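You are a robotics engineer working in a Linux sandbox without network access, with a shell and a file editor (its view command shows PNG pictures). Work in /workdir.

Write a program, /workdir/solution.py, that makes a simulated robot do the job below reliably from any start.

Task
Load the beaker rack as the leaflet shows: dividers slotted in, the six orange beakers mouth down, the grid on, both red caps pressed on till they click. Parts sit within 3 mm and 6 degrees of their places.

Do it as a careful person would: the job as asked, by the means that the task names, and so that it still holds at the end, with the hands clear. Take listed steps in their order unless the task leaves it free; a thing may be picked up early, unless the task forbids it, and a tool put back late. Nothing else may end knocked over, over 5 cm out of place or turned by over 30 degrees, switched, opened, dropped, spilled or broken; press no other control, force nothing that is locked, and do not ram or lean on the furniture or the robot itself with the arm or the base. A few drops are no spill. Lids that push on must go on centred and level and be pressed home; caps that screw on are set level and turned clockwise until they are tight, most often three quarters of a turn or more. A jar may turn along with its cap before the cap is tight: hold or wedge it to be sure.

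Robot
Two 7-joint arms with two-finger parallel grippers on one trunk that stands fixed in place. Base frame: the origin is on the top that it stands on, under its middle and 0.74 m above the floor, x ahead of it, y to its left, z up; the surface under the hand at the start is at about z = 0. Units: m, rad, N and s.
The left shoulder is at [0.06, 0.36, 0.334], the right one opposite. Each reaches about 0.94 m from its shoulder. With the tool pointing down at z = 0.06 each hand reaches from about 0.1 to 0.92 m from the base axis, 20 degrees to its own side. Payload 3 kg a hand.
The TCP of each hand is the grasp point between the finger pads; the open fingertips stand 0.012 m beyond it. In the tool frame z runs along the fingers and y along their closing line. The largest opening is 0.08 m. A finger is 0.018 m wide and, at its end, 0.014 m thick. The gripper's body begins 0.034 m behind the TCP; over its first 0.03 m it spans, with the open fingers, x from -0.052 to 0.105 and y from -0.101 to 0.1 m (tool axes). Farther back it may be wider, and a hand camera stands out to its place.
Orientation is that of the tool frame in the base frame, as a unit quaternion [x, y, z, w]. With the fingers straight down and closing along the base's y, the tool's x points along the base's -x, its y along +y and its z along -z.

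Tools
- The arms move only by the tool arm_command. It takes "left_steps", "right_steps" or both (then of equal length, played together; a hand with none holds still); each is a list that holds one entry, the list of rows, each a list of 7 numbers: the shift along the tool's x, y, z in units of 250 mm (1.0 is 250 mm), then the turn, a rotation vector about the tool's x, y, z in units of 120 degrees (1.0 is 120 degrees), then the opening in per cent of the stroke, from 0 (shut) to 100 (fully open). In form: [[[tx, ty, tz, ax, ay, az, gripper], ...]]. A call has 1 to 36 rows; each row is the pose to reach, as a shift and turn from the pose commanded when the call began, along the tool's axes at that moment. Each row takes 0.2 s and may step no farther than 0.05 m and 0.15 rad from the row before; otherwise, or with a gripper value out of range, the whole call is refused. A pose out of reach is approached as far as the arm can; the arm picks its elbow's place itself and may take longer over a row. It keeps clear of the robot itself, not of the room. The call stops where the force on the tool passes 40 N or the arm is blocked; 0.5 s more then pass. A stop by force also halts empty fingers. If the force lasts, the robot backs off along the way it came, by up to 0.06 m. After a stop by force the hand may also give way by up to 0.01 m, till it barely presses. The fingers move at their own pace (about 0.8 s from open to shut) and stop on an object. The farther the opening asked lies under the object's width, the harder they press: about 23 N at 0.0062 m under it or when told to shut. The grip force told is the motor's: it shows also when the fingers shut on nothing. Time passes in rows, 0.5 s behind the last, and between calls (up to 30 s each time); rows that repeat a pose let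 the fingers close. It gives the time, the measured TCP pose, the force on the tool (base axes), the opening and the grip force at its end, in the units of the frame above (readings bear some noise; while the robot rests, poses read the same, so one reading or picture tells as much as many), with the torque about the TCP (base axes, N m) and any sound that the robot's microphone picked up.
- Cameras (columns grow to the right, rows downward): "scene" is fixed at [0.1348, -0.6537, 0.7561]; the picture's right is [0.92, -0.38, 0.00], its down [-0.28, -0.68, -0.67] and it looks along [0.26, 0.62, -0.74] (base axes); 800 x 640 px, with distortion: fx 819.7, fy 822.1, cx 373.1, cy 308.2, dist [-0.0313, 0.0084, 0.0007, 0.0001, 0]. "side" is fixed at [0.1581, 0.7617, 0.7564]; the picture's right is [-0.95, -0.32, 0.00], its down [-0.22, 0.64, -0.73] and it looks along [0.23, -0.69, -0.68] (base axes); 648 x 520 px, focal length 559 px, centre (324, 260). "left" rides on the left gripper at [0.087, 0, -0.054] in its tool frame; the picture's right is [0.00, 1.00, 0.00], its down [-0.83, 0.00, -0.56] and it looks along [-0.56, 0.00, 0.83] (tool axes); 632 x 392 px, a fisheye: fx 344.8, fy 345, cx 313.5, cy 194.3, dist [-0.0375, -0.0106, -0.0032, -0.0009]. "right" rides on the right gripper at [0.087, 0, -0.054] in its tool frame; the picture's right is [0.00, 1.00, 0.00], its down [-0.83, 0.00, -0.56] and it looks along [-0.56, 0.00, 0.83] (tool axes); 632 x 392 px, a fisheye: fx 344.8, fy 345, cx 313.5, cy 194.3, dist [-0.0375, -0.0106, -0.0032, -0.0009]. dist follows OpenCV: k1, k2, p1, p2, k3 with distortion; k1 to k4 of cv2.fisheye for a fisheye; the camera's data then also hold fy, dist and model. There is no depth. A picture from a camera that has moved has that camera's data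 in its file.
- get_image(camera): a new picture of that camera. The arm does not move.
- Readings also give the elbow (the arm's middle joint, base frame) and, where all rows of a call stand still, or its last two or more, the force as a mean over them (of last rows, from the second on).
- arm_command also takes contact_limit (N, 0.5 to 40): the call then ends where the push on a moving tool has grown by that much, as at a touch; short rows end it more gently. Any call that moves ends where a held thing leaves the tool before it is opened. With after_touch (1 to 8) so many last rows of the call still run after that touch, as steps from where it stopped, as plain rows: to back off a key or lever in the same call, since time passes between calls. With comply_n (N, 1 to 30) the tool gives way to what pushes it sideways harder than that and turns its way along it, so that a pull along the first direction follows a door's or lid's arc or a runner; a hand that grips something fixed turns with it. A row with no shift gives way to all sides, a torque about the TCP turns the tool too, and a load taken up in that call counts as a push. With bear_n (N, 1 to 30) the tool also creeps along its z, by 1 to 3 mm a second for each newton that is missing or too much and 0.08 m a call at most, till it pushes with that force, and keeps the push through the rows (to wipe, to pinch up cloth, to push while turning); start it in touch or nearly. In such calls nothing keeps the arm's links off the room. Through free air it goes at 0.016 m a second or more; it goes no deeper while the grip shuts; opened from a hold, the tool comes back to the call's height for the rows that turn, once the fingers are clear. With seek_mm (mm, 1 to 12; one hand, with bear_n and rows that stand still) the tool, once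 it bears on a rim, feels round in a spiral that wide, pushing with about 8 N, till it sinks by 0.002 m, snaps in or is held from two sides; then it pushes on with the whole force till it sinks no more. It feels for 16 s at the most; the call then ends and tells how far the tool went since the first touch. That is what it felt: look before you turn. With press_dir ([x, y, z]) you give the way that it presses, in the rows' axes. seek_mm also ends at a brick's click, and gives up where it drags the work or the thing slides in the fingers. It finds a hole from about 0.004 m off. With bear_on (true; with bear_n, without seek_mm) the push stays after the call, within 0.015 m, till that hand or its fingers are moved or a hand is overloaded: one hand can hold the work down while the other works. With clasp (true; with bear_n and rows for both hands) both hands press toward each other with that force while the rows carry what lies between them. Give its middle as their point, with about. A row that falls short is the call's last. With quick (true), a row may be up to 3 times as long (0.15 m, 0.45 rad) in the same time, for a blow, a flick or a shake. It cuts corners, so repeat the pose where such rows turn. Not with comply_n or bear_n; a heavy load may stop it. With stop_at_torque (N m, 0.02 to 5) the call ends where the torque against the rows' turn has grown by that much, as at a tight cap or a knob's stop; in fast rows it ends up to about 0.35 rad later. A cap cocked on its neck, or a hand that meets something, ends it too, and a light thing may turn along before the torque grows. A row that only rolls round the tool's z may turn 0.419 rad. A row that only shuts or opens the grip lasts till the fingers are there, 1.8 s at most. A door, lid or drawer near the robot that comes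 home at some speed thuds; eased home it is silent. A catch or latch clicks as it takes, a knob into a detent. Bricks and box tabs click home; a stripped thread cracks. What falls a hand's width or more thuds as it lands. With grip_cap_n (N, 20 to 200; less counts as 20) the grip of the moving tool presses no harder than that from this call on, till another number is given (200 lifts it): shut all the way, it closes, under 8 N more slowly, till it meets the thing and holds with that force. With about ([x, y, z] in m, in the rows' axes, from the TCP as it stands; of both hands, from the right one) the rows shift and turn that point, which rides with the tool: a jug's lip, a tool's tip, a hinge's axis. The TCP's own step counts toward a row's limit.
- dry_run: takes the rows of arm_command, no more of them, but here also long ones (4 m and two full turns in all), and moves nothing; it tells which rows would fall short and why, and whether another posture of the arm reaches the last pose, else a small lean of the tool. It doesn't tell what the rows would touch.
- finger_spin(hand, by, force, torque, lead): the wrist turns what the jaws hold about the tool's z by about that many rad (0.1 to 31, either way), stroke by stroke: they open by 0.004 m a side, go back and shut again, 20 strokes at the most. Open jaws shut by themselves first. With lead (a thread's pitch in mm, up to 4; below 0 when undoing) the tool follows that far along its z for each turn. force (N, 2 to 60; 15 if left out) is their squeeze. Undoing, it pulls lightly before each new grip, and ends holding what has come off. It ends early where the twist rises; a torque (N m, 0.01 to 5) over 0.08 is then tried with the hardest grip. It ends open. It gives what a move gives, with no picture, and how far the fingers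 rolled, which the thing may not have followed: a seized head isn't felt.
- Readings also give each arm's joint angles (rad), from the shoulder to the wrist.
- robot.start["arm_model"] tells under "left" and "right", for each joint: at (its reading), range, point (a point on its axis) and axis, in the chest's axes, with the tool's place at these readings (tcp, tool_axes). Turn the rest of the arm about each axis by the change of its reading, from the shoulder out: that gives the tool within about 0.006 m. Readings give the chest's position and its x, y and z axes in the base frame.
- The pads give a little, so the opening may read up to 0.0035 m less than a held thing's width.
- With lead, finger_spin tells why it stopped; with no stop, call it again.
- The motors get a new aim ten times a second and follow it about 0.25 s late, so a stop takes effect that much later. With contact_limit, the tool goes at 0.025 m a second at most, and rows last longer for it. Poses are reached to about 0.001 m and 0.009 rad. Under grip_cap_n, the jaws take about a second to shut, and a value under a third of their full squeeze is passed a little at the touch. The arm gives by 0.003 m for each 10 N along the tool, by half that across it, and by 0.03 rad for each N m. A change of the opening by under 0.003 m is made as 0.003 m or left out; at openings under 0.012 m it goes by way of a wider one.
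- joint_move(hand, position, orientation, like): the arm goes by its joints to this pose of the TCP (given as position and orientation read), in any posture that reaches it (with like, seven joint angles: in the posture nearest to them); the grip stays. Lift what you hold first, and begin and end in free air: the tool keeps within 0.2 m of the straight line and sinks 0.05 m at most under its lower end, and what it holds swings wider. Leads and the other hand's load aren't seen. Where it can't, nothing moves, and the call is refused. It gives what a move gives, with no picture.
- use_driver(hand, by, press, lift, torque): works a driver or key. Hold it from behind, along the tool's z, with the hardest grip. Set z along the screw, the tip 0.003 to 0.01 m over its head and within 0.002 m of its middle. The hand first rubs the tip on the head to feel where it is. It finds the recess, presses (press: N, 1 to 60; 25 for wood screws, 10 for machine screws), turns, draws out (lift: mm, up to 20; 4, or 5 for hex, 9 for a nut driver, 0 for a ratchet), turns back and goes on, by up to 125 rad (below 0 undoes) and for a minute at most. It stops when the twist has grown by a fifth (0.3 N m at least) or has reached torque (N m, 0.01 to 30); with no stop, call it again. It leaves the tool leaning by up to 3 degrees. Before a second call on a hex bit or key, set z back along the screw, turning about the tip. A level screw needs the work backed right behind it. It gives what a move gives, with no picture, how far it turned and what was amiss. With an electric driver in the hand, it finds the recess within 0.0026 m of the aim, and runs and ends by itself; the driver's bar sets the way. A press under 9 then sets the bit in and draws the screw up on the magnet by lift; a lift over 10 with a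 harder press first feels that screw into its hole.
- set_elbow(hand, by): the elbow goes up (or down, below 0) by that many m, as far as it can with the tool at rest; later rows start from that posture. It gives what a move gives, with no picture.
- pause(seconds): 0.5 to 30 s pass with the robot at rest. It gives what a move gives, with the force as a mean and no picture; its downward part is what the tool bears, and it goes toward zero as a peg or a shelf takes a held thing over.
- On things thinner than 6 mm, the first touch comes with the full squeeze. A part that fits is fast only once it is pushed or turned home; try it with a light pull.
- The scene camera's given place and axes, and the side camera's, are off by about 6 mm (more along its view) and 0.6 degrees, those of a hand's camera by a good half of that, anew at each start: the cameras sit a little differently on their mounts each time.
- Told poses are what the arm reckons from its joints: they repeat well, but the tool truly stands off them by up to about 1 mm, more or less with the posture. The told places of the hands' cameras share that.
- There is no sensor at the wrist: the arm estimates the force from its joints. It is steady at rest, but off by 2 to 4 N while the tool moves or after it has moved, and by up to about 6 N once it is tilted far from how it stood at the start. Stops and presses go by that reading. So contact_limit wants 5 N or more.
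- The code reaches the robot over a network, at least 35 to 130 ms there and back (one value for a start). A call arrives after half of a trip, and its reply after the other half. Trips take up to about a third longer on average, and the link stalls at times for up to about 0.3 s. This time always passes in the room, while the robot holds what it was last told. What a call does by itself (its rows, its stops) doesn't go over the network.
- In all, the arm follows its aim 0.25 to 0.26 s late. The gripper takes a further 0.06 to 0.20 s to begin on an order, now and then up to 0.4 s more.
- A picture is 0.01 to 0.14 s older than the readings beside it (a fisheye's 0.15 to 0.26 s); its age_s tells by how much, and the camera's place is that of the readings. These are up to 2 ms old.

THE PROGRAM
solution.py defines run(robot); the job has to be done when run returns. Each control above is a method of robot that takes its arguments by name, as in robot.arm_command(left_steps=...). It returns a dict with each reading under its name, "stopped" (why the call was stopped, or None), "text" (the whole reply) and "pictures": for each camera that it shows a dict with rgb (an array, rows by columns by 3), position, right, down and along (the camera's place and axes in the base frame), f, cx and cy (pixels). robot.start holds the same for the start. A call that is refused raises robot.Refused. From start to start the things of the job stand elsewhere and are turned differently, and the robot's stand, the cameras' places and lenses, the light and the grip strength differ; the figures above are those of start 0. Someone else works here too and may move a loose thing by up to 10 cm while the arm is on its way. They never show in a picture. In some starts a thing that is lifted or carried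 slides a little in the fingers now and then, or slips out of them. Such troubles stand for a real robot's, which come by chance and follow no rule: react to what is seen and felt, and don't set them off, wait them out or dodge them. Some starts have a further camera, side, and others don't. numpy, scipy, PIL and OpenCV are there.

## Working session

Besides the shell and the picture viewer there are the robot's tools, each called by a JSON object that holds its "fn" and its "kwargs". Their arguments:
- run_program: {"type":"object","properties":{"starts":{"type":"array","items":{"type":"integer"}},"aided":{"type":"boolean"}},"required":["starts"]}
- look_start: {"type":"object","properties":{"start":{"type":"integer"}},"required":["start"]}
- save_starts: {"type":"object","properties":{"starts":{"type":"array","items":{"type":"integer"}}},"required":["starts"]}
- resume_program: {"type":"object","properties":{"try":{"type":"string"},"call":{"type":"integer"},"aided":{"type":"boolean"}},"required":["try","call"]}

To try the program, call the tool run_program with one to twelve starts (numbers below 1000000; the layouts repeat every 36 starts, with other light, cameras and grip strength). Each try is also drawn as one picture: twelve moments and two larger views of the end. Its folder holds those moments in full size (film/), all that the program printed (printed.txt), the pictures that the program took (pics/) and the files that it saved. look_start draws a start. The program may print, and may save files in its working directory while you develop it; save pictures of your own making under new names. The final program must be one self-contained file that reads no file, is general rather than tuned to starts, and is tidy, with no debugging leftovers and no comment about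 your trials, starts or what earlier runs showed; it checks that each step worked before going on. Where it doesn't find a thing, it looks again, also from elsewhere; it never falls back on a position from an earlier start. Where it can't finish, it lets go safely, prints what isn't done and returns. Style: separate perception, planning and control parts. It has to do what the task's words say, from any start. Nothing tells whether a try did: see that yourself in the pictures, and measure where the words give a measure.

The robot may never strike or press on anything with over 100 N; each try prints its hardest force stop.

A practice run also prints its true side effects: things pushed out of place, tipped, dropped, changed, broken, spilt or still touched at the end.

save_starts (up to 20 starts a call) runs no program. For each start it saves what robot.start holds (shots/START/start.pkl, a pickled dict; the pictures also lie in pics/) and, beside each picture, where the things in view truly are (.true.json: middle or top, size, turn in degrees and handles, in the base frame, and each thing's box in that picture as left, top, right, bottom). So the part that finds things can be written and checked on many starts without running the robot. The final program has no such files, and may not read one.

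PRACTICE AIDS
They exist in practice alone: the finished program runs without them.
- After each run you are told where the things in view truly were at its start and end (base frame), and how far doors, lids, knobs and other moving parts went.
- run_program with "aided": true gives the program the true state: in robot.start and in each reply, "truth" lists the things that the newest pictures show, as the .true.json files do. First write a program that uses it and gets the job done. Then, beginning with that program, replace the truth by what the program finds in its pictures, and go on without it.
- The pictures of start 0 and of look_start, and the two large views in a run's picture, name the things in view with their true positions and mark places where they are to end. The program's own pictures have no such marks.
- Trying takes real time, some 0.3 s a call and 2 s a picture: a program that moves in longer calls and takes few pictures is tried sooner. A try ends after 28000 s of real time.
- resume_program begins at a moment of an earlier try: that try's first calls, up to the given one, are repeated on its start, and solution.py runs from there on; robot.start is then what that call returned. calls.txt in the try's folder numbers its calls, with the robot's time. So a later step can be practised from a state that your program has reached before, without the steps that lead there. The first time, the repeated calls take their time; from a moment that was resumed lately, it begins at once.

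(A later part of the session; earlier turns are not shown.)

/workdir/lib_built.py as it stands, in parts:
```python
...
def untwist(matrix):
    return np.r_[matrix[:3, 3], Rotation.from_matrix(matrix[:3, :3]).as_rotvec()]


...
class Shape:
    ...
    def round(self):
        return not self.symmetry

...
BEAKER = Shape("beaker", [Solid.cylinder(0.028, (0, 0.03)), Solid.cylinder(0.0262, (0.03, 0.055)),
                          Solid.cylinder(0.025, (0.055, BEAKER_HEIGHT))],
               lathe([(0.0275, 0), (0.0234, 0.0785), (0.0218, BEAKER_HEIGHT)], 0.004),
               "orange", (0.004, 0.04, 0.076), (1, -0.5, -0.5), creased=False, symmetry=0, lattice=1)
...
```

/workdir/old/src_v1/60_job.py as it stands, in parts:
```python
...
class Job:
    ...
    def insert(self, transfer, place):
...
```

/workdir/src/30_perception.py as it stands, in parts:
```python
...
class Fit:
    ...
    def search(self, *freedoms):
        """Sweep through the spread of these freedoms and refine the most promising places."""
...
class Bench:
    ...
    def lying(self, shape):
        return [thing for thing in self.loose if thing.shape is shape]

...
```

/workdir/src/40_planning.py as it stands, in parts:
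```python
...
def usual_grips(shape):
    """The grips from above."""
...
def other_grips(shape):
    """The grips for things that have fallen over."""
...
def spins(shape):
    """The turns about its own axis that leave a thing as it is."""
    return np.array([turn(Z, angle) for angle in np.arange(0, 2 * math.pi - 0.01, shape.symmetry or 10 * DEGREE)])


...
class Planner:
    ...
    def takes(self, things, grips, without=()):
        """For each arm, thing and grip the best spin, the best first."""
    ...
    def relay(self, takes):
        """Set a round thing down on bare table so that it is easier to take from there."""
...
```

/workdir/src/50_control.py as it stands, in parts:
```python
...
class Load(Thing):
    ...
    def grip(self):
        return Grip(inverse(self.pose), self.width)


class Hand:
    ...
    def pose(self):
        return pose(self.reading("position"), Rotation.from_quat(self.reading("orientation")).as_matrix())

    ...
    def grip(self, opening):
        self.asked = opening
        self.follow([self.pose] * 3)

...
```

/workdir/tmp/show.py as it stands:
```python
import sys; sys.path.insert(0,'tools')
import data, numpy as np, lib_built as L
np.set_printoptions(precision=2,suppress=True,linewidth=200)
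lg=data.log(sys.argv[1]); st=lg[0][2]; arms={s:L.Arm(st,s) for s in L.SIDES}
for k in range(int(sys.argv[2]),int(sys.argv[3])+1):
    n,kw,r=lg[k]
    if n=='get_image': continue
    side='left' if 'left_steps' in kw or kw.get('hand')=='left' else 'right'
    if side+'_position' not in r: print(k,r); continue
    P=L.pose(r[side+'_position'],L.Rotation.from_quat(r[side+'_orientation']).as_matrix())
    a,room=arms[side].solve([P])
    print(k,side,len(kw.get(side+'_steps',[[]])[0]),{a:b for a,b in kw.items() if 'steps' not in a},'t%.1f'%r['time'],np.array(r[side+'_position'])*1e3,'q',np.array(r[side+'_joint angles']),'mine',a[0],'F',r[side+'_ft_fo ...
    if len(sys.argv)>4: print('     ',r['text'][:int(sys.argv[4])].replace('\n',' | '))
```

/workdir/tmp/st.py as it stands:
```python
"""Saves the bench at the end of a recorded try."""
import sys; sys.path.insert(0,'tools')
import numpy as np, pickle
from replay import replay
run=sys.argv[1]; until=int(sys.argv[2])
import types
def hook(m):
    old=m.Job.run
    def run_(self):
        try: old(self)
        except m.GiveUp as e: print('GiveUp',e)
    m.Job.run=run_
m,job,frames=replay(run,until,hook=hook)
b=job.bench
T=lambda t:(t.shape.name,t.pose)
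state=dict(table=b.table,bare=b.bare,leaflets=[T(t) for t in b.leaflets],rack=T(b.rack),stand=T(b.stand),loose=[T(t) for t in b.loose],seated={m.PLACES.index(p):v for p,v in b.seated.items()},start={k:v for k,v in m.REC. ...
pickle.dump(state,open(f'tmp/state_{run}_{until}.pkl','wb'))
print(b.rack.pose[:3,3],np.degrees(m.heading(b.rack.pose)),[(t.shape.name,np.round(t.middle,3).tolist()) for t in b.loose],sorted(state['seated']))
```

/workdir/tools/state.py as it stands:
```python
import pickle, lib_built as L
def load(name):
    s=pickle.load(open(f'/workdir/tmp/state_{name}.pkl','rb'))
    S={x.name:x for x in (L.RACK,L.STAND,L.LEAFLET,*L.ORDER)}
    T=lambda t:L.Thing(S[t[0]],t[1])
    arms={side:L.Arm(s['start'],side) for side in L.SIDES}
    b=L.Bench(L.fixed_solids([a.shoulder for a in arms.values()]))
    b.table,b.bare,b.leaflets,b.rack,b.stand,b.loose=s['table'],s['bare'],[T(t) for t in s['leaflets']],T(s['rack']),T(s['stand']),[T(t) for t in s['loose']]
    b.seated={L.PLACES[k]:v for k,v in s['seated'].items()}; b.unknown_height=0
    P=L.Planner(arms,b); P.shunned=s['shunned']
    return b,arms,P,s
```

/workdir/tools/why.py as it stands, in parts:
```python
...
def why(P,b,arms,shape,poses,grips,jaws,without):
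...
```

```bash
cd /workdir; grep -v -E "confirm|gripped|other|  rack|  load" runs/024_start1/notes.txt | cut -c1-260 | tail -50; cat runs/024_start1/printed.txt | tail -5
```

```text
#96 pick left short divider(0.3348 0.0822 0.0078 y180.0 l0.0 s0.95) moved [-0.5 -0.1 -0.2 -0.0 -0.0 -0.0] grip [-36.0 0.0 50.0 0.0 172.0 0.0] 5.15 place
#110 inserted left False [-0.7 -0.2 0.4 0.1 -0.1 -0.2] [-3.2, 3.3, 5.4]
#121   placed 499 0.87 [-0.2  0.2  0.6  0.1  0.   0.1]
#128 pick left short divider(0.3351 0.0300 0.0080 y-179.9 l0.1 s0.94) moved [-0.3 0.3 0.0 0.1 0.0 -0.1] grip [-36.0 0.0 50.0 0.0 172.0 0.0] 5.25 place
#142 inserted left False [-0.4 -0.1 -0.2 0.1 0.1 0.1] [-1.9, 0.4, 3.3]
#152   placed 505 0.78 [-0.3  0.3  0.5  0.   0.   0.1]
#162 pick right beaker(0.2131 -0.4348 -0.0008 y0.0 l0.3 s1.00) moved [0.2 -0.2 -0.4 0.4 0.1 0.0] grip [0.0 0.0 81.0 -0.0 -140.0 -0.0] 3.64 place
#177 inserted right False [0.3 0.1 1.1 0.0 0.2 -0.1] [-0.2, 0.5, -1.5]
#189   placed 208 0.77 [ 0.1 -0.1  0.  -0.   0.   0. ]
#197 pick right beaker(0.1835 -0.5179 -0.0005 y-0.0 l0.2 s0.99) moved [0.6 -1.0 -0.3 0.2 -0.2 -0.0] grip [0.0 0.0 81.0 -0.0 -132.0 -0.0] 3.99 place
#212 inserted right False [-0.6 0.2 1.3 0.2 0.1 -0.2] [0.9, 0.4, -0.3]
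#224   placed 173 0.92 [-0.4  0.1 -0.   0.  -0.   0. ]
#231 pick right beaker(0.2994 -0.4198 -0.0007 y0.0 l0.2 s0.98) moved [0.3 0.0 0.1 0.3 0.1 0.0] grip [0.0 0.0 81.0 -0.0 -148.0 -0.0] 3.94 place
#239     > {'stopped': 'row 7 (right hand): the held thing left the tool; t'}
#239 SETBACK the beaker is lost [ 299.  -419.6  120.1]
#256 moved cap(0.1242 -0.0790 0.0004 y-0.0 l0.1 s1.00)
#256 suspect beaker(0.2831 -0.4015 0.0274 y137.5 l92.4 s0.77) beaker(0.2847 -0.4032 0.0277 y-42.6 l91.0 s0.98) 311
#266   close beaker(0.2851 -0.4031 0.0285 y-42.4 l91.3 s0.98) 240
#266 search [ 0.3 -0.4  0. ] beaker(0.3027 -0.5400 -0.0013 y0.0 l0.3 s1.00) beaker(0.4557 -0.3866 0.0005 y-0.0 l0.3 s0.99) beaker(0.5200 -0.5047 -0.0017 y0.0 l0.1 s0.98) beaker(0.2851 -0.4031 0.0285 y-42.4 l91.3 s0.98)
#274 pick right beaker(0.5201 -0.5041 -0.0006 y0.0 l0.2 s0.97) moved [0.1 0.6 1.1 0.2 0.1 0.0] grip [0.0 0.0 81.0 -0.0 -148.0 -0.0] 4.32 place
#289 inserted right False [0.6 -0.3 0.9 -0.0 -0.1 -0.2] [-1.1, 1.1, 0.0]
#302   placed 173 0.77 [ 0.9 -0.4  0.  -0.   0.   0. ]
#310 pick right beaker(0.3031 -0.5398 -0.0004 y0.0 l0.1 s0.97) moved [0.4 0.2 0.9 0.4 -0.0 0.0] grip [0.0 0.0 81.0 -0.0 -156.0 -0.0] 5.03 place
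#310 moved cap(0.4041 0.1797 0.0012 y0.0 l0.3 s1.00)
#310 moved cap(0.1235 -0.0776 -0.0013 y-0.0 l0.0 s0.94)
#317 pick right beaker(0.3032 -0.5397 -0.0005 y0.0 l0.3 s1.00) moved [0.1 0.1 -0.1 0.2 -0.0 0.0] grip [0.0 0.0 81.0 -0.0 -156.0 -0.0] 5.03 place
#317 moved cap(0.1230 -0.0742 -0.0013 y-0.0 l0.1 s0.93)
#324 pick right beaker(0.3031 -0.5394 -0.0006 y0.0 l0.3 s1.00) moved [-0.1 0.3 -0.2 0.1 -0.0 0.0] grip [0.0 0.0 81.0 -0.0 -156.0 -0.0] 5.03 place
#332     > {'stopped': 'row 14 (right hand): the held thing left the tool; ', 'heard': 'thud'}
#332 SETBACK the beaker is lost [ 303.8 -540.   233.7]
#347 suspect beaker(0.3806 -0.4652 0.0097 y146.3 l7.3 s0.72) beaker(0.3854 -0.4714 0.0813 y91.4 l179.8 s0.94) 312
#357   close beaker(0.3854 -0.4715 0.0811 y65.6 l179.6 s0.97) 240
#357 search [ 0.3 -0.4  0. ] beaker(0.4557 -0.3866 0.0005 y-0.0 l0.3 s0.99) beaker(0.2851 -0.4031 0.0285 y-42.4 l91.3 s0.98) beaker(0.3854 -0.4715 0.0811 y65.6 l179.6 s0.97)
#364 pick right beaker(0.4560 -0.3870 -0.0003 y-0.0 l0.1 s1.00) moved [0.3 -0.4 -0.8 0.4 0.2 -0.0] grip [0.0 0.0 81.0 -0.0 -156.0 -0.0] 5.06 place
#379 inserted right False [-0.4 -0.4 1.3 0.0 -0.2 -0.2] [-0.5, 0.0, -2.4]
#390   placed 201 0.69 [ 0.7 -1.2  0.1  0.   0.  -0. ]
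#398 pick right beaker(0.3855 -0.4718 0.0810 y64.1 l179.8 s0.98) moved [0.2 -0.3 0.1 0.0 -0.2 1.4] grip [-12.1 0.0 33.0 0.0 60.0 0.0] 5.33 relay
#407 set down right beaker(0.4097 -0.5086 0.0290 y130.0 l93.0 s0.00) [388.1 -482.9 39.4 -149.4 69.7 35.9]
#420 pick right beaker(0.4068 -0.5107 0.0281 y130.2 l92.9 s0.90) moved [0.8 3.5 0.3 -0.2 -0.1 0.1] grip [-12.1 0.0 47.0 0.0 120.0 0.0] 4.11 relay
#428     > {'stopped': 'row 6 (right hand): the held thing left the tool; t'}
#428 SETBACK the beaker is lost [ 387.1 -465.8   70.3]
#444 suspect beaker(0.3684 -0.4644 0.0268 y144.7 l91.2 s0.75) beaker(0.4328 -0.5104 0.0282 y-38.9 l93.6 s0.98) 324
#454   close beaker(0.4328 -0.5104 0.0282 y-39.0 l93.5 s1.00) 238
#454 search [ 0.4 -0.4  0. ] beaker(0.2851 -0.4031 0.0285 y-42.4 l91.3 s0.98) beaker(0.4328 -0.5104 0.0282 y-39.0 l93.5 s1.00)
#462 pick right beaker(0.4329 -0.5106 0.0279 y-38.9 l93.3 s0.99) moved [-0.3 -0.1 -0.2 0.1 0.2 -0.0] grip [-4.2 0.0 59.2 0.0 135.0 0.0] 3.89 relay
#471 set down right beaker(0.3840 -0.4780 0.0000 y-0.0 l0.0 s0.00) [385.5 -482.0 59.2 -120.0 84.0 49.7]
#482 pick right beaker(0.3839 -0.4775 -0.0006 y-0.0 l0.2 s1.00) moved [-0.1 0.5 -0.6 0.1 0.1 0.0] grip [0.0 0.0 81.0 -0.0 -156.0 -0.0] 5.04 place
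#497 inserted right False [0.3 -0.2 1.4 -0.4 -0.1 -0.1] [-1.1, 1.0, 0.5]
#508   placed 203 0.78 [-0.2 -1.4  0.   0.  -0.   0. ]
#509 wall 1463 cpu 140
Stopped: no hand can take the beaker where it lies.
Not done: 1 x beaker not in place; 1 x grid not in place; 2 x cap not in place
```

```bash
cd /workdir; for s in 0 3 5 7 9 22 32 34 35; do echo == $s; grep -E "SETBACK|    >|set down|handover|close|measured" runs/024_start$s/notes.txt | cut -c1-170 | head -24; done
```

```text
== 0
#113     > {'stopped': 'row 21 (left hand): the force on the tool changed b'}
#387     > {'stopped': 'row 9 (right hand): the held thing left the tool; t'}
#387 SETBACK the grid is lost [478.6  78.5 110.7]
#425     > {'stopped': 'row 11 (right hand): the force on the tool changed '}
#461     > {'stopped': 'row 9 (left hand): the force on the tool changed by'}
#462     > {'stopped': 'row 10 (left hand): the force on the tool changed b', 'heard': 'snap'}
#498     > {'stopped': 'row 16 (left hand): the force on the tool changed b', 'heard': 'snap'}
== 3
#78     > {'stopped': 'row 20 (right hand): the force on the tool changed '}
#110     > {'stopped': 'row 20 (right hand): the force on the tool changed '}
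#287 SETBACK the beaker is lost [ 298.6 -172.5  111. ]
#425     > {'stopped': 'row 11 (right hand): the force on the tool changed '}
#457     > {'stopped': 'row 7 (right hand): the force on the tool changed b'}
#457 SETBACK the cap does not go in [206.5 -77.  129.9]
#474 measured 3 85 0.64 [-2.2 -0.4 1.4 -1.4 5.6 0.2]
#482     > {'stopped': 'row 11 (right hand): the force on the tool changed '}
#483     > {'stopped': 'row 10 (right hand): the force on the tool changed ', 'heard': 'snap'}
#517     > {'stopped': 'row 10 (right hand): the force on the tool changed '}
#518     > {'stopped': 'row 12 (right hand): the force on the tool changed ', 'heard': 'snap'}
== 5
#111     > {'stopped': 'row 19 (left hand): the force on the tool changed b'}
#146     > {'stopped': 'row 19 (right hand): the force on the tool changed '}
#394     > {'stopped': 'row 12 (right hand): the force on the tool changed '}
#429     > {'stopped': 'row 9 (left hand): the force on the tool changed by'}
#430     > {'stopped': 'row 10 (left hand): the force on the tool changed b', 'heard': 'snap'}
#467     > {'stopped': 'row 8 (right hand): the force on the tool changed b'}
#467 SETBACK the cap does not go in [300.6  71.2 129.2]
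#483 measured 3 90 0.88 [1.7 -1.2 -1.4 -0.8 -3.1 -0.0]
#488     > {'stopped': 'row 11 (right hand): the force on the tool changed '}
#489     > {'stopped': 'row 12 (right hand): the force on the tool changed ', 'heard': 'snap'}
== 7
#118     > {'stopped': 'row 21 (left hand): the force on the tool changed b'}
#150     > {'stopped': 'row 21 (left hand): the force on the tool changed b'}
#280     > {'stopped': 'row 7 (left hand): the held thing left the tool; th'}
#280 SETBACK the beaker is lost [ 458.  -224.2  114.3]
#306 SETBACK the beaker is lost [ 457.3 -221.7  103.9]
#522     > {'stopped': 'row 11 (left hand): the force on the tool changed b'}
#523     > {'stopped': 'row 13 (left hand): the force on the tool changed b'}
#524     > {'heard': 'snap'}
#559     > {'stopped': 'row 13 (left hand): the force on the tool changed b', 'heard': 'snap'}
== 9
#79     > {'stopped': 'row 20 (right hand): the force on the tool changed '}
#113     > {'stopped': 'row 20 (left hand): the force on the tool changed b'}
#138     > {'stopped': 'row 5 (left hand): the held thing left the tool; th'}
#138 SETBACK the short divider is lost [362.6 230.2  87.9]
#416     > {'stopped': 'row 11 (left hand): the force on the tool changed b'}
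#450     > {'stopped': 'row 9 (left hand): the force on the tool changed by'}
#451     > {'stopped': 'row 12 (left hand): the force on the tool changed b', 'heard': 'snap'}
#484     > {'stopped': 'row 9 (left hand): the force on the tool changed by'}
#485     > {'stopped': 'row 10 (left hand): the force on the tool changed b'}
#486     > {'stopped': 'row 13 (left hand): the force on the tool changed b', 'heard': 'snap'}
== 22
#76     > {'stopped': 'row 21 (right hand): the force on the tool changed '}
#109     > {'stopped': 'row 19 (left hand): the force on the tool changed b'}
#145     > {'stopped': 'row 20 (right hand): the force on the tool changed '}
#437     > {'stopped': 'row 5 (left hand): the force on the tool changed by'}
#437 SETBACK the cap does not go in [168.1 188.5 130.5]
#440 measured 0 0 0 [-0.0 0.0 0.0 -0.0 -0.0 0.0]
#446     > {'stopped': 'row 5 (left hand): the force on the tool changed by'}
#446 SETBACK the cap does not go in [167.6 187.9 130.2]
#461 measured 3 103 0.91 [1.9 -0.5 -1.6 0.0 4.2 -0.0]
#467     > {'stopped': 'row 9 (left hand): the force on the tool changed by', 'heard': 'snap'}
#501     > {'stopped': 'row 10 (left hand): the force on the tool changed b'}
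#502     > {'stopped': 'row 15 (left hand): the force on the tool changed b'}
#503     > {'heard': 'snap'}
== 32
#144     > {'stopped': 'row 21 (left hand): the force on the tool changed b'}
#239 SETBACK a beaker does not sit in its place [ 308.4 -207.3  225.2]
#263     > {'stopped': 'row 6 (left hand): the force on the tool changed by'}
#263 SETBACK the beaker does not go in [ 196.4 -208.4  143.6]
#275 measured 3 167 0.97 [-0.9 -0.2 0.6 -1.1 3.4 -0.7]
#292 SETBACK a beaker does not sit in its place [ 181.  -151.4  169.8]
#380 SETBACK a beaker does not sit in its place [ 287.6 -258.1  183.5]
#516 SETBACK a beaker does not sit in its place [ 252.7 -126.6  183.6]
#648     > {'stopped': 'row 9 (left hand): the force on the tool changed by'}
#649     > {'stopped': 'row 13 (left hand): the force on the tool changed b', 'heard': 'snap'}
#684     > {'stopped': 'row 9 (left hand): the force on the tool changed by'}
#685     > {'stopped': 'row 14 (left hand): the force on the tool changed b', 'heard': 'snap'}
== 34
#78     > {'stopped': 'row 13 (left hand): the force on the tool changed b'}
#78 SETBACK the long divider does not go in [ 275.1 -183.3   78.4]
#90 measured 3 462 0.86 [-0.4 0.6 -1.6 -0.6 -5.5 -0.4]
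#95     > {'stopped': 'row 20 (left hand): the force on the tool changed b'}
== 35
#78     > {'stopped': 'row 21 (right hand): the force on the tool changed '}
#111     > {'stopped': 'row 20 (left hand): the force on the tool changed b'}
#143     > {'stopped': 'row 20 (left hand): the force on the tool changed b'}
#228 SETBACK the beaker is lost [217.4  76.6 182. ]
#257   close beaker(0.2349 0.1878 0.0813 y-157.7 l179.8 s0.93) 240
```

```bash
cd /workdir; export OMP_NUM_THREADS=1 OPENBLAS_NUM_THREADS=1; timeout 550 python3 tmp/st.py 024_start1 9999; cat > tmp/w2.py <<'EOF'
import sys; sys.path.insert(0,'tools'); sys.path.insert(0,'.')
from why import *
import state
for name in sys.argv[1:]:
    b,arms,P,s=state.load(name)
    t=b.lying(BEAKER)[0]
    print(name,t.middle,t.pose[:3,2],b.rack.middle)
    print(' take'); why(P,b,arms,BEAKER,t.pose@spins(BEAKER),other_grips(BEAKER),'taking',[t])
    T=P.takes([t],usual_grips(BEAKER))+P.takes([t],other_grips(BEAKER))
    for k in T: print(k.side,untwist(k.grip.tool)*np.repeat([1e3,57.3],3),(t.pose@k.tool)[:3,2],round(k.mark,2))
    print(P.relay(T))
EOF
timeout 500 python3 tmp/w2.py 024_start1_9999
```

```text
GiveUp no hand can take the beaker where it lies
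[ 0.3 -0.2  0. ] 90.4396999715933 [('grid', [0.461, -0.201, 0.015]), ('beaker', [0.256, -0.376, 0.028]), ('cap', [0.405, 0.201, 0.007]), ('cap', [0.404, 0.177, 0.011])] [0, 1, 2, 3, 4, 5, 6, 7]
024_start1_9999 [ 0.256 -0.376  0.028] [-0.738  0.674 -0.024] [ 0.325 -0.22   0.057]
 take
    right z10/30 n13 spin 0 hand 8 link 8 room 0.42 top 0.35 34 [-0.39  0.44  0.    2.58  0.33  1.14  0.05]
    right z11/45 n15 spin 0 hand 2 link 2 room 0.25 top 0.21 34 [-0.33  0.27  0.    2.76  0.37  0.86  0.06]
    right z12/-60 n11 spin 17 hand -2 link -2 room 0.03 top 0.02 34 [-0.28  0.15  0.    2.94  0.7   0.57 -3.42]
    right z12/60 n15 spin 35 hand -2 link -2 room 0.07 top 0.02 34 [-0.28  0.15  0.    2.94  0.7   0.57 -0.28]
    right z28/30 n13 spin 34 hand -2 link -2 room 0.36 top 0.26 34 [-0.46  0.42  0.    2.65  0.46  1.12 -0.37]
    right z30/45 n15 spin 34 hand -2 link -2 room 0.17 top 0.11 34 [-0.42  0.25  0.    2.83  0.62  0.87 -0.44]
    right z33/60 n15 spin 0 hand -5 link -5 room 0.02 top 0.00 34 [-0.18  0.09  0.    2.99  0.5   0.55  0.06]
right [  3.      0.      9.804   0.    -30.002   0.   ] [-0.631  0.576 -0.52 ] 2.08
right [  4.243   0.     10.757   0.    -45.003   0.   ] [-0.51   0.466 -0.724] 0.43
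None/workdir/tools/why.py:10: RuntimeWarning: invalid value encountered in arcsin
  name='%s z%.0f/%.0f'%(side,g.tool[2,3]*1e3,np.degrees(np.arcsin(g.tool[2,0])))
```

```bash
cd /workdir; export OMP_NUM_THREADS=1 OPENBLAS_NUM_THREADS=1; cat > tmp/drops.py <<'EOF'
import pickle,glob,numpy as np,sys
np.set_printoptions(precision=3,suppress=True,linewidth=200)
for f in sorted(glob.glob('runs/*/log.pkl')):
    try: lg=pickle.load(open(f,'rb'))
    except Exception as e: continue
    for k,(n,kw,r) in enumerate(lg):
        if 'left the tool' in str(r.get('stopped')):
            side='left' if 'left_steps' in kw or kw.get('hand')=='left' else 'right'
            j=k-1
            while j>0 and not (lg[j][0]=='arm_command' and side+'_steps' in lg[j][1] and lg[j][1][side+'_steps'][0][-1][6]>5): j-=1
            j+=1
            while side+'_position' not in lg[j][2]: j+=1
            p0=np.array(lg[j][2][side+'_position']); p=np.array(r[side+'_position'])
            print(f.split('/')[1],k,'w0 %.3f'%lg[j][2][side+'_width'],'from',p0,'moved',p-p0,'dt %.1f'%(r['time']-lg[j][2]['time']),r.get('heard'))
EOF
python3 tmp/drops.py; ls runs | wc -l
```

```text
009_start9 54 w0 0.004 from [0.324 0.178 0.06 ] moved [-0.045 -0.155  0.154] dt 7.7 thud
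011_start0 54 w0 0.004 from [0.337 0.227 0.056] moved [ 0.    -0.001  0.122] dt 3.4 None
011_start0 244 w0 0.048 from [ 0.343 -0.267  0.073] moved [-0.    -0.     0.136] dt 3.9 thud
011_start7 78 w0 0.004 from [0.36  0.229 0.059] moved [-0.032 -0.11   0.129] dt 4.8 thud
024_start0 387 w0 0.060 from [0.479 0.079 0.021] moved [ 0.    -0.     0.089] dt 2.6 None
024_start1 239 w0 0.046 from [ 0.299 -0.42   0.08 ] moved [-0.    0.    0.04] dt 1.8 None
024_start1 332 w0 0.047 from [ 0.303 -0.54   0.081] moved [0.001 0.    0.153] dt 3.2 thud
024_start1 428 w0 0.049 from [ 0.379 -0.472  0.037] moved [0.008 0.007 0.033] dt 1.7 None
024_start7 280 w0 0.048 from [ 0.457 -0.224  0.073] moved [ 0.001 -0.     0.041] dt 1.8 None
024_start9 138 w0 0.004 from [0.362 0.23  0.058] moved [0.   0.   0.03] dt 1.4 None
89
```

```bash
cd /workdir; export OMP_NUM_THREADS=1 OPENBLAS_NUM_THREADS=1; python3 - <<'EOF'
import pickle
lg=pickle.load(open('runs/024_start32/log.pkl','rb'))
for n,kw,r in lg[::-1]:
    if 'truth' in r and len(r['truth'])>8:
        for t in r['truth']: print({k:v for k,v in t.items() if k not in('box','boxes')})
        break
EOF
grep -E "pick.*beaker|placed|inserted|load|SETBACK" runs/024_start32/notes.txt | cut -c1-200 | sed -n 10,70p
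```

```text
{'name': 'small blue beaker rack', 'centre': [0.229, -0.198, 0.057], 'size': [0.242, 0.142, 0.108], 'yaw': 106.0, 'tilt': 0, 'foot_top_z': [0.003, 0.111]}
{'name': 'long divider', 'centre': [0.229, -0.198, 0.036], 'size': [0.199, 0.004, 0.056], 'yaw': 106.0, 'tilt': 0, 'foot_top_z': [0.008, 0.064]}
{'name': 'short divider', 'centre': [0.22, -0.166, 0.036], 'size': [0.131, 0.004, 0.056], 'yaw': 16.0, 'tilt': 0, 'foot_top_z': [0.008, 0.064]}
{'name': 'short divider', 'centre': [0.238, -0.231, 0.036], 'size': [0.131, 0.004, 0.056], 'yaw': 16.0, 'tilt': 0, 'foot_top_z': [0.008, 0.064]}
{'name': 'orange beaker', 'centre': [0.214, -0.273, 0.048], 'size': [0.056, 0.056, 0.08], 'yaw': 124.0, 'tilt': 180, 'foot_top_z': [0.008, 0.088]}
{'name': 'orange beaker', 'centre': [0.197, -0.209, 0.048], 'size': [0.056, 0.056, 0.08], 'yaw': 150.0, 'tilt': 180, 'foot_top_z': [0.008, 0.088]}
{'name': 'orange beaker', 'centre': [0.28, -0.253, 0.048], 'size': [0.056, 0.056, 0.08], 'yaw': -107.0, 'tilt': 180, 'foot_top_z': [0.008, 0.088]}
{'name': 'orange beaker', 'centre': [0.263, -0.189, 0.048], 'size': [0.056, 0.056, 0.08], 'yaw': 128.0, 'tilt': 180, 'foot_top_z': [0.008, 0.088]}
{'name': 'orange beaker', 'centre': [0.243, -0.124, 0.048], 'size': [0.056, 0.056, 0.08], 'yaw': 10.0, 'tilt': 180, 'foot_top_z': [0.008, 0.088]}
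{'name': 'orange beaker', 'centre': [0.177, -0.141, 0.048], 'size': [0.056, 0.056, 0.08], 'yaw': 30.0, 'tilt': 180, 'foot_top_z': [0.008, 0.088]}
{'name': 'hold-down grid', 'centre': [0.229, -0.199, 0.105], 'size': [0.25, 0.091, 0.028], 'yaw': 106.0, 'tilt': 0, 'foot_top_z': [0.091, 0.119]}
{'name': 'red locking cap', 'centre': [0.26, -0.307, 0.107], 'size': [0.02, 0.02, 0.02], 'yaw': -155.0, 'tilt': 0, 'foot_top_z': [0.097, 0.117]}
{'name': 'red locking cap', 'centre': [0.198, -0.089, 0.107], 'size': [0.02, 0.02, 0.02], 'yaw': 0.0, 'tilt': 0, 'foot_top_z': [0.097, 0.117]}
{'name': 'grey wash arm', 'centre': [0.255, 0.57, 0.011], 'size': [0.324, 0.041, 0.022], 'yaw': -90.0, 'tilt': 0, 'foot_top_z': [0.0, 0.022]}
{'name': 'spray arm leaflet', 'centre': [0.654, 0.57, 0.133], 'size': [0.42, 0.193, 0.265], 'yaw': -90.0, 'tilt': 0, 'foot_top_z': [0.0, 0.265]}
#194 inserted right False [-0.3 -0.2 1.5 -0.0 0.0 -0.1] [2.1, -1.8, 0.9]
#205   placed 133 0.95 [ 0.1  0.7 -0.  -0.   0.  -0. ]
#212 pick right beaker(0.1677 -0.5205 0.0003 y-0.0 l0.2 s1.00) moved [0.4 0.1 0.8 0.0 -0.1 -0.0] grip [0.0 0.0 81.0 -0.0 -132.0 -0.0] 3.76 place
#223   load 24 1 [0.2 0.0 -0.1 -0.0 0.1 -0.0]
#225   load 24 1 [-0.6 -0.0 -0.5 0.0 -0.6 0.0]
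#228 inserted right False [-0.3 0.1 0.6 0.3 -0.4 0.1] [1.8, 0.9, -0.3]
#239   placed 181 0.85 [-0.8  2.5 -0.1 -0.  -0.   0. ]
#239 SETBACK a beaker does not sit in its place [ 308.4 -207.3  225.2]
#248 pick left beaker(0.1942 -0.2099 0.0072 y105.2 l0.8 s0.84) moved [-1.6 -0.8 -1.1 -0.5 0.6 -0.0] grip [0.0 0.0 81.0 0.0 164.0 0.0] 4.81 place
#263 inserted left True [-0.6 0.3 54.2 0.2 -0.2 0.1] [-0.4, 1.9, -0.2]
#263 SETBACK the beaker does not go in [ 196.4 -208.4  143.6]
#280 inserted left False [0.4 -0.0 1.2 -0.2 -0.4 0.0] [-0.9, 1.3, 0.1]
#292   placed 151 0.69 [ 2.   0.9 -0.2 -0.1  0.  -0. ]
#292 SETBACK a beaker does not sit in its place [ 181.  -151.4  169.8]
#302 pick right beaker(0.1940 -0.2059 0.0073 y105.4 l0.3 s0.94) moved [0.6 0.0 -0.9 -0.3 -0.1 -0.0] grip [0.0 0.0 81.0 -0.0 -132.0 -0.0] 3.8 place
#312   load 24 1 [-0.1 -0.1 -0.4 0.0 -0.2 0.0]
#314   load 24 1 [-0.7 -0.0 -0.6 0.0 -0.7 0.0]
#317 inserted right False [-0.8 -0.0 0.9 -0.0 0.1 -0.3] [2.3, 0.5, -2.4]
#328   placed 179 0.85 [-1.1  1.2 -0.1 -0.1  0.   0. ]
#339 pick left beaker(0.3636 -0.4167 0.0000 y-0.0 l0.2 s1.00) moved [0.3 -0.6 -1.1 0.2 -0.4 -0.0] grip [0.0 0.0 81.0 0.0 156.0 0.0] 4.25 place
#350   load 72 0.72 [0.2 -0.1 -0.8 0.1 -0.3 -0.2]
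#365   load 71 0.76 [0.3 -0.1 -0.4 0.1 0.4 -0.1]
#368 inserted left False [-0.6 -0.2 1.1 0.3 0.0 -0.3] [0.9, 1.5, 0.1]
#380   placed 197 0.8 [-0.5  2.3  0.  -0.  -0.   0. ]
#380 SETBACK a beaker does not sit in its place [ 287.6 -258.1  183.5]
#388 pick left beaker(0.2776 -0.2563 0.0085 y105.5 l0.2 s0.83) moved [0.0 -0.0 0.2 -0.1 0.2 -0.0] grip [0.0 0.0 81.0 0.0 180.0 0.0] 5.2 place
#403 inserted left False [0.2 -0.3 0.6 -0.1 -0.2 0.1] [-1.1, 1.7, 0.3]
#414   placed 201 0.82 [ 1.  -0.2  0.  -0.   0.  -0. ]
#423 pick right beaker(0.3336 -0.5435 -0.0003 y0.0 l0.3 s1.00) moved [-0.3 1.1 0.7 0.5 -0.1 0.0] grip [0.0 0.0 81.0 0.0 148.0 0.0] 4.19 place
#434   load 79 0.82 [-1.2 0.1 0.8 -0.1 -2.0 -0.0]
#450   load 73 0.82 [1.1 0.1 -0.7 -0.0 1.6 0.0]
#453 inserted right False [-0.4 -0.7 1.7 0.0 -0.3 -0.4] [2.4, 2.1, -1.4]
#463   placed 191 0.76 [ 0.4 -0.8 -0.1  0.  -0.   0. ]
#470 pick right beaker(0.4321 -0.4940 -0.0004 y-0.0 l0.4 s1.00) moved [-0.7 0.1 -0.6 0.6 0.1 -0.0] grip [0.0 0.0 81.0 0.0 148.0 0.0] 4.21 place
#477 pick right beaker(0.4322 -0.4937 -0.0004 y-0.0 l0.6 s1.00) moved [0.1 0.2 0.0 0.2 0.0 0.0] grip [0.0 0.0 81.0 0.0 148.0 0.0] 4.21 place
#487   load 71 0.94 [-0.0 0.1 0.1 -0.0 -0.0 0.0]
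#503   load 71 0.97 [0.0 -0.0 0.0 -0.0 -0.0 -0.1]
#506 inserted right False [-0.3 -0.5 0.5 -0.1 0.0 0.1] [-0.7, -1.0, -0.2]
#516   placed 185 0.79 [-1.6 -1.5  0.  -0.   0.  -0. ]
#516 SETBACK a beaker does not sit in its place [ 252.7 -126.6  183.6]
#525 pick left beaker(0.2449 -0.1256 0.0083 y105.7 l0.1 s0.81) moved [-0.7 0.2 0.1 -0.1 0.1 -0.0] grip [0.0 0.0 81.0 0.0 180.0 0.0] 5.54 place
#540 inserted left False [0.3 0.3 0.9 0.0 0.2 0.3] [-0.9, 0.7, -1.2]
#552   placed 199 0.71 [ 0.6  0.3 -0.  -0.   0.  -0. ]
#561 pick right beaker(0.4785 -0.4100 0.0001 y0.0 l0.2 s0.99) moved [0.3 -0.3 -1.9 0.5 -0.0 0.0] grip [0.0 0.0 81.0 -0.0 -156.0 -0.0] 4.52 place
#571   load 65 0.83 [0.4 -0.1 -0.0 0.1 0.0 0.1]
#573   load 66 0.95 [-0.0 0.1 0.0 -0.0 0.3 -0.1]
#576 inserted right False [0.0 0.6 1.1 -0.1 0.0 0.1] [-0.3, 2.2, -2.6]
#587   placed 217 0.74 [-0.7  0.5  0.  -0.  -0.   0. ]
#609   load 320 0.94 [0.1 -0.1 0.0 0.0 -0.2 0.1]
#611   load 320 0.94 [0.0 -0.0 -0.0 -0.0 0.0 0.0]
#614 inserted left False [-0.1 0.1 0.9 -0.1 0.0 -0.0] [-1.0, 3.2, 5.9]
#625   placed 1352 0.96 [-0.5  0.2  1.1 -0.1  0.2  0.1]
#643   load 29 0.79 [-0.5 0.1 0.5 -0.0 -0.2 -0.0]
#645   load 29 0.93 [0.4 0.1 -0.3 0.0 0.1 0.1]
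#648 inserted left True [0.4 -0.4 2.5 -0.2 0.1 0.2] [0.5, 3.3, -0.2]
#662   placed 176 0.93 [ 0.2  0.2  1.4 -0.   0.  -0. ]
#679   load 32 0.91 [-0.5 -0.0 0.4 -0.0 0.4 0.0]
#681   load 34 0.79 [0.3 0.0 -0.2 -0.0 0.1 0.0]
#684 inserted left True [0.0 0.7 1.4 -0.1 0.1 -0.4] [-1.2, 1.9, 0.4]
#695   placed 176 0.96 [ 0.1  0.3  0.9 -0.  -0.   0. ]
```

```bash
cd /workdir; export OMP_NUM_THREADS=1 OPENBLAS_NUM_THREADS=1; cat > tools/final.py <<'EOF'
"""Errors of the parts from their places at the end of aided tries (truth is rounded to 1 mm)."""
import pickle,sys,numpy as np,glob
np.set_printoptions(precision=1,suppress=True,linewidth=200)
def errors(truth):
    by={}
    for t in truth: by.setdefault(t['name'],[]).append(t)
    rack=[t for n in by if 'rack' in n and 'leaflet' not in n for t in by[n]][0]
    c=np.array(rack['centre']); yaw=np.radians(rack['yaw'])
    caps=[np.array(t['centre']) for t in by.get('red locking cap',[])]
    if len(caps)==2 and abs(np.linalg.norm(caps[0]-caps[1])-0.226)<0.003:
        d=caps[0]-caps[1]; y2=np.arctan2(d[1],d[0]); dy=(y2-yaw+np.pi/2)%np.pi-np.pi/2; yaw+=np.clip(dy,-0.0087,0.0087); c[:2]=(c[:2]+(caps[0]+caps[1])[:2]/2)/2
    R=np.array([[np.cos(yaw),np.sin(yaw)],[-np.sin(yaw),np.cos(yaw)]])
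    P={'long divider':[(0,0,0.036)],'short divider':[(x,0,0.036) for x in(.034,-.034)],'orange beaker':[(x,y,.048) for x in(0,.068,-.068) for y in(.034,-.034)],'hold-down grid':[(0,0,.105)],'red locking cap':[(x,0,.107) for x in(.113,-.113)]}
    out=[]
    for n,pl in P.items():
        e=[min(np.linalg.norm(np.r_[R@(np.array(t['centre'])-c)[:2],t['centre'][2]-c[2]+0.057]-p) for p in np.array(pl))*1e3 for t in by.get(n,[])]
        out.append(n.split()[-2][0]+n.split()[-1][0]+str(np.array(e)))
    return ' '.join(out)
if __name__=='__main__':
  for f in sorted(glob.glob(f'/workdir/runs/{sys.argv[1]}*/log.pkl')):
    lg=pickle.load(open(f,'rb'))
    for n,kw,r in lg[::-1]:
        if 'truth' in r and len(r['truth'])>12 and any('beaker rack' in t['name'] and 'leaf' not in t['name'] for t in r['truth']): print(f.split('/')[-2],errors(r['truth'])); break
EOF
python3 tools/final.py 024; for s in 0 3 5 7 9 22 32; do grep -E "placed|other" runs/024_start$s/notes.txt | tail -10 | head -6 | python3 -c "
import sys,re,math
print($s,sorted(round(math.hypot(*map(float,re.search(r'\[(.*)\]',l).group(1).split()[:2])),1) for l in sys.stdin))"; done
```

```text
024_start0 ld[1.5] sd[1.6 2. ] ob[3.1 1.3 1.5 2.7 1.6 1.5] hg[0.5] lc[2.  2.1]
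024_start1 ld[0.] sd[0. 1.] ob[ 0.   1.  97.4  1.   1.4  1.4] hg[165.5] lc[224.9 313.1]
024_start16 ld[0.] sd[1.1 1.4] ob[  0.5 204.    2.6   2.3   1.9   2. ] hg[292.2] lc[424.8 236.7]
024_start22 ld[0.6] sd[0.4 1.7] ob[1.6 1.3 1.8 1.1 1.8 2.7] hg[1.5] lc[0.7 0.5]
024_start3 ld[1.8] sd[1.9 1.7] ob[2.6 2.4 3.1 2.6 1.5 2. ] hg[1.2] lc[1.2 1.3]
024_start32 ld[0.] sd[0.8 0.4] ob[0.9 1.8 1.1 1.3 0.7 1.1] hg[1.] lc[0.3 0.3]
024_start35 ld[0.] sd[0.8 1. ] ob[  2.1   2.7 119.5 298.6   1.4 370.1] hg[289.8] lc[222.4 298.7]
024_start4 ld[0.] sd[1.  0.8] ob[  0.2   2.8   1.3 228.    0.2   2.3] hg[299.8] lc[236.8 244.5]
024_start5 ld[1.5] sd[1.7 0.8] ob[2.2 2.6 2.2 1.2 2.6 1.8] hg[0.9] lc[2.1 3.1]
024_start7 ld[0.3] sd[0.7 0.5] ob[1.7 1.6 1.5 1.6 2.2 1.3] hg[1.3] lc[0.3 0.2]
024_start9 ld[0.3] sd[0.4 0.5] ob[0.9 1.7 1.8 0.3 1.1 0.7] hg[0.8] lc[0.2 0.3]
0 [0.7, 0.9, 1.0, 1.3, 1.7, 1.9]
3 [0.7, 1.1, 1.4, 1.6, 1.8, 1.9]
5 [0.2, 0.2, 0.7, 1.3, 1.5, 1.7]
7 [0.9, 1.1, 1.4, 1.4, 1.4, 1.7]
9 [0.6, 0.7, 0.8, 1.2, 1.5, 2.1]
22 [0.4, 0.7, 1.3, 1.6, 1.8, 1.8]
32 [0.4, 0.6, 0.9, 0.9, 1.2, 2.1]
```

```bash
cd /workdir; python3 - <<'EOF'
import pickle,numpy as np
np.set_printoptions(precision=1,suppress=True,linewidth=200)
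for s in (0,3,5):
  lg=pickle.load(open(f'runs/024_start{s}/log.pkl','rb'))
  for k,(n,kw,r) in list(enumerate(lg))[::-1]:
    if 'truth' in r and len(r['truth'])>12:
        rack=r['truth'][0]; c=np.array(rack['centre']); yaw=np.radians(rack['yaw']); R=np.array([[np.cos(yaw),np.sin(yaw),0],[-np.sin(yaw),np.cos(yaw),0],[0,0,1]])
        print(s,k,len(lg),rack)
        for t in r['truth'][1:13]: print('  ',t['name'],R@(np.array(t['centre'])-c)*1e3,t['centre'][2],t['tilt'],t['yaw'])
        break
EOF
```

```text
0 510 511 {'name': 'small blue beaker rack', 'centre': [0.222, 0.069, 0.057], 'size': [0.242, 0.142, 0.108], 'yaw': 138.0, 'tilt': 1, 'foot_top_z': [0.0, 0.114]}
   long divider [ -0.7  -0.7 -21. ] 0.036 1 -42.0
   short divider [-34.7  -0.3 -20. ] 0.037 1 48.0
   short divider [ 33.2  -1.  -22. ] 0.035 1 -132.0
   orange beaker [ 68.2  31.8 -11. ] 0.046 179 -111.0
   orange beaker [  1. -34.  -8.] 0.049 179 -148.0
   orange beaker [-68.2  35.4  -8. ] 0.049 179 -154.0
   orange beaker [-68.2 -31.8  -7. ] 0.05 179 -2.0
   orange beaker [  1.   33.2 -10. ] 0.047 179 43.0
   orange beaker [ 67.6 -34.7 -10. ] 0.047 179 -43.0
   hold-down grid [ 0.7  0.7 48. ] 0.105 1 -42.0
   red locking cap [-112.5    0.9   52. ] 0.109 1 14.0
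   red locking cap [114.    0.4  48. ] 0.105 1 -95.0
3 532 533 {'name': 'small blue beaker rack', 'centre': [0.172, 0.03, 0.057], 'size': [0.242, 0.142, 0.108], 'yaw': 107.0, 'tilt': 2, 'foot_top_z': [0.0, 0.114]}
   long divider [ -0.3  -1.  -21. ] 0.036 2 -73.0
   short divider [ 34.2  -1.  -21. ] 0.036 2 17.0
   short divider [-33.8  -1.2 -21. ] 0.036 2 17.0
   orange beaker [ -1.5  32.9 -10. ] 0.047 178 110.0
   orange beaker [ 69.3  35.3 -11. ] 0.046 178 -115.0
   orange beaker [-69.3 -35.3  -7. ] 0.05 178 24.0
   orange beaker [ 66.7 -35.   -9. ] 0.048 178 173.0
   orange beaker [ -0.7 -33.2  -8. ] 0.049 178 -12.0
   orange beaker [-66.   33.8  -9. ] 0.048 178 51.0
   hold-down grid [ 0.6  1.9 48. ] 0.105 2 107.0
   red locking cap [-112.6    1.    51. ] 0.108 2 97.0
   red locking cap [113.5   1.9  49. ] 0.106 2 -112.0
5 501 502 {'name': 'small blue beaker rack', 'centre': [0.192, 0.047, 0.056], 'size': [0.242, 0.142, 0.108], 'yaw': 13.0, 'tilt': 1, 'foot_top_z': [0.0, 0.113]}
   long divider [  1.   -0.2 -21. ] 0.035 1 13.0
   short divider [ 34.9   0.1 -20. ] 0.036 1 103.0
   short divider [-33.7   0.6 -21. ] 0.035 1 -77.0
   orange beaker [-69.7 -35.2 -10. ] 0.046 179 67.0
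   orange beaker [ 1.4 32.5 -9. ] 0.047 179 -90.0
   orange beaker [68.5 34.5 -7. ] 0.049 179 -1.0
   orange beaker [-69.   34.4 -10. ] 0.046 179 -35.0
   orange beaker [ 69.3 -33.4  -7. ] 0.049 179 119.0
   orange beaker [ -1.4 -32.5  -8. ] 0.048 179 32.0
   hold-down grid [-0.7  1.2 48. ] 0.104 1 13.0
   red locking cap [-113.8    0.6   48. ] 0.104 1 -40.0
   red locking cap [112.1   0.8  53. ] 0.109 1 -154.0
```

```bash
cd /workdir; export OMP_NUM_THREADS=1 OPENBLAS_NUM_THREADS=1; awk -F'[# ]' '$2>=186 && $2<=300' runs/024_start35/notes.txt | cut -c1-220; python3 tmp/show.py 024_start35 212 232 | cut -c1-150
```

```text
#193   rack 1668 0.83 [-0.0 -0.3 -0.0 -0.0 0.0 -0.1]
#193   placed 137 0.99 [-1.8  0.1  0.1  0.   0.   0. ]
#203 pick left beaker(0.3500 -0.2155 -0.0004 y-0.0 l0.1 s1.00) moved [0.9 0.1 0.1 0.1 -0.1 -0.0] grip [0.0 0.0 74.0 -0.0 -172.0 -0.0] 5.22 place
#206   confirm 80 0.95 [0.1 -0.1 0.1 0.0 -0.1 -0.0]
#208   confirm 82 0.83 [0.2 -0.2 0.6 0.0 -0.2 -0.0]
#209 gripped 0.0462 41
#213   load 64 0.73 [4.1 -0.1 2.8 0.1 3.4 0.0]
#213   rack 440 0.85 [-0.2 -0.3 -0.0 0.0 -0.0 0.1]
#215   load 64 0.86 [-0.1 0.1 0.5 0.1 1.0 0.0]
#215   rack 840 0.82 [0.1 -0.0 -0.0 0.0 -0.0 0.1]
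#218 inserted left False [-0.4 0.8 1.3 -0.0 -0.0 0.4] [2.6, -2.9, 1.1]
#228   rack 1829 0.68 [-0.0 -0.1 -0.0 -0.0 0.0 -0.1]
#228     other 204 0.53 [-1.9 -0.   0.1 -0.   0.1  0. ]
#228   placed 207 0.11 [-1.4 -8.3 -0.1  0.  -0.  -0. ]
#228 SETBACK the beaker is lost [217.4  76.6 182. ]
#243   rack 3256 0.88 [0.1 0.1 -0.0 0.0 -0.0 0.0]
#243 moved cap(0.2328 0.2880 0.0005 y-0.0 l0.2 s0.97)
#243 suspect beaker(0.2344 0.2044 0.0054 y93.8 l14.4 s0.84) beaker(0.2357 0.1873 0.0814 y-56.1 l179.4 s0.94) 301
#257   close beaker(0.2349 0.1878 0.0813 y-157.7 l179.8 s0.93) 240
#257 suspect beaker(0.3749 0.2473 0.0385 y-2.1 l91.4 s0.17) beaker(0.3811 0.2494 0.0256 y-1.3 l85.4 s0.24) 158
#257 suspect beaker(0.3570 0.2677 0.0270 y147.2 l71.4 s0.17) beaker(0.2920 0.2287 0.0526 y-154.5 l113.7 s0.18) 197
#257 search [0.2 0.1 0. ] beaker(0.4864 -0.2150 -0.0008 y-0.0 l0.3 s0.99) beaker(0.2667 -0.2117 -0.0005 y-0.0 l0.2 s0.98) beaker(0.4664 -0.3257 -0.0008 y-0.0 l0.3 s0.97) beaker(0.3322 -0.3422 -0.0005 y-0.0 l0.1 s0.94) be
#265 pick right beaker(0.4856 -0.2151 -0.0003 y0.0 l0.0 s0.98) moved [-0.8 -0.1 0.4 0.1 0.2 0.0] grip [0.0 0.0 81.0 -0.0 -156.0 -0.0] 5.24 place
#265 moved cap(0.4501 0.3027 0.0005 y0.0 l0.3 s1.00)
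#265 moved cap(0.2331 0.2877 -0.0004 y-0.0 l0.1 s0.64)
#272 pick right beaker(0.4854 -0.2151 -0.0002 y0.0 l0.0 s0.96) moved [-0.2 -0.0 0.2 0.0 0.0 0.0] grip [0.0 0.0 81.0 -0.0 -156.0 -0.0] 5.24 place
#272 moved cap(0.4493 0.3091 -0.0021 y-0.0 l0.1 s0.98)
#279 pick right beaker(0.4855 -0.2151 -0.0003 y0.0 l0.1 s0.98) moved [0.1 -0.0 -0.1 -0.0 0.0 -0.0] grip [0.0 0.0 81.0 -0.0 -156.0 -0.0] 5.24 place
#279 moved cap(0.2335 0.2874 -0.0007 y-0.0 l0.1 s0.83)
#286 pick right beaker(0.4855 -0.2152 -0.0005 y0.0 l0.1 s0.96) moved [-0.1 -0.0 -0.2 -0.0 0.0 0.0] grip [0.0 0.0 81.0 -0.0 -156.0 -0.0] 5.24 place
#286 moved cap(0.4493 0.3095 -0.0022 y-0.0 l0.1 s0.98)
#286 moved cap(0.2261 0.3010 -0.0043 y-0.0 l0.1 s0.93)
#293 pick right beaker(0.4856 -0.2151 -0.0004 y0.0 l0.1 s0.99) moved [0.1 0.0 0.0 -0.0 0.1 -0.0] grip [0.0 0.0 81.0 -0.0 -156.0 -0.0] 5.24 place
#293 moved cap(0.4494 0.3101 -0.0026 y-0.0 l0.1 s0.95)
#293 moved cap(0.2362 0.2819 0.0003 y-0.0 l0.1 s0.73)
#300 pick right beaker(0.4855 -0.2152 -0.0005 y0.0 l0.1 s1.00) moved [-0.0 -0.1 -0.0 -0.0 -0.0 -0.0] grip [0.0 0.0 81.0 -0.0 -156.0 -0.0] 5.24 place
#300 moved cap(0.4495 0.3105 -0.0028 y-0.0 l0.1 s0.86)
212 left 18 {} t428.0 [207.9  72.5 225. ] q [ 1.1  -0.48  0.03  2.83 -0.1   0.9  -0.44] mine [ 1.13 -0.48  0.    2.83 -0.12  0.9  -0.42] F [1.1, -1.7,
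214 left 11 {'contact_limit': 8} t432.2 [207.3  71.8 149.8] q [ 1.08 -0.28  0.03  2.92 -0.1   0.56 -0.42] mine [ 1.11 -0.27  0.    2.92 -0.12  0.56 -0
216 left 4 {} t434.0 [207.6  72.  146.3] q [ 1.09 -0.27  0.02  2.93 -0.09  0.52 -0.44] mine [ 1.11 -0.27  0.    2.93 -0.11  0.52 -0.43] F [1.7, -1.3, 
217 left 4 {} t435.3 [207.2  73.5 146.4] q [ 1.09 -0.27  0.02  2.94 -0.09  0.52 -0.44] mine [ 1.11 -0.27  0.    2.94 -0.11  0.52 -0.43] F [1.3, -1.2, 
218 left 24 {'contact_limit': 8} t440.6 [207.7  73.2  85.5] q [ 1.04 -0.02  0.04  2.93 -0.2   0.28 -0.36] mine [ 1.08 -0.02  0.    2.93 -0.2   0.28 -0
219 left 3 {} t442.0 [207.8  73.2  85.4] q [ 1.04 -0.02  0.04  2.93 -0.2   0.28 -0.36] mine [ 1.08 -0.02  0.    2.93 -0.2   0.28 -0.35] F [2.8, -3.0, 
220 left 11 {} t444.7 [207.6  73.5 165.5] q [ 1.07 -0.34  0.04  2.93 -0.07  0.6  -0.46] mine [ 1.11 -0.34  0.    2.93 -0.1   0.6  -0.44] F [1.0, -0.3,
221 left 3 {} t446.3 [207.6  73.5 165.4] q [ 1.07 -0.34  0.04  2.93 -0.07  0.6  -0.46] mine [ 1.11 -0.34  0.    2.93 -0.1   0.6  -0.44] F [1.0, -0.4, 
223 left 0 {'hand': 'left', 'position': [0.22230721837467526, 0.04937703143304156, 0.18023409275797483], 'orientation': [0.8652011434433582, -0.499524
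224 left 3 {} t452.2 [222.5  49.4 180.2] q [ 1.11 -0.35 -0.02  2.93 -0.02  0.47 -3.09] mine [ 1.09 -0.35  0.    2.93 -0.01  0.47 -3.09] F [1.4, -1.3, 
226 left 0 {'hand': 'left', 'position': [0.21732748150822218, 0.07619893468229977, 0.18242207193582055], 'orientation': [-0.2548870133886673, 0.951251
227 left 3 {} t459.7 [217.4  76.6 182. ] q [ 0.92 -0.38  0.03  2.9   0.56  0.73  1.03] mine [ 0.95 -0.38  0.    2.91  0.55  0.72  1.04] F [1.6, -0.9, 
229 left 10 {} t463.3 [217.  76. 239.] q [ 0.87 -0.54  0.05  2.86  0.47  0.92  1.13] mine [ 0.92 -0.54  0.    2.86  0.45  0.91  1.15] F [2.0, -1.9, -1
230 left 3 {} t464.4 [217.   76.  238.9] q [ 0.87 -0.54  0.05  2.86  0.47  0.92  1.13] mine [ 0.92 -0.54  0.    2.86  0.45  0.91  1.15] F [2.0, -1.8, 
231 left 0 {'hand': 'left', 'position': [0.2173466874682386, 0.07641259640885822, 0.26880773844682504], 'orientation': [-0.2569286365675328, 0.9504567
232 left 0 {'hand': 'left', 'position': [0.2530068578865351, 0.0012580573544555551, 0.24840368682368102], 'orientation': [0.865201137819028, -0.499524
```

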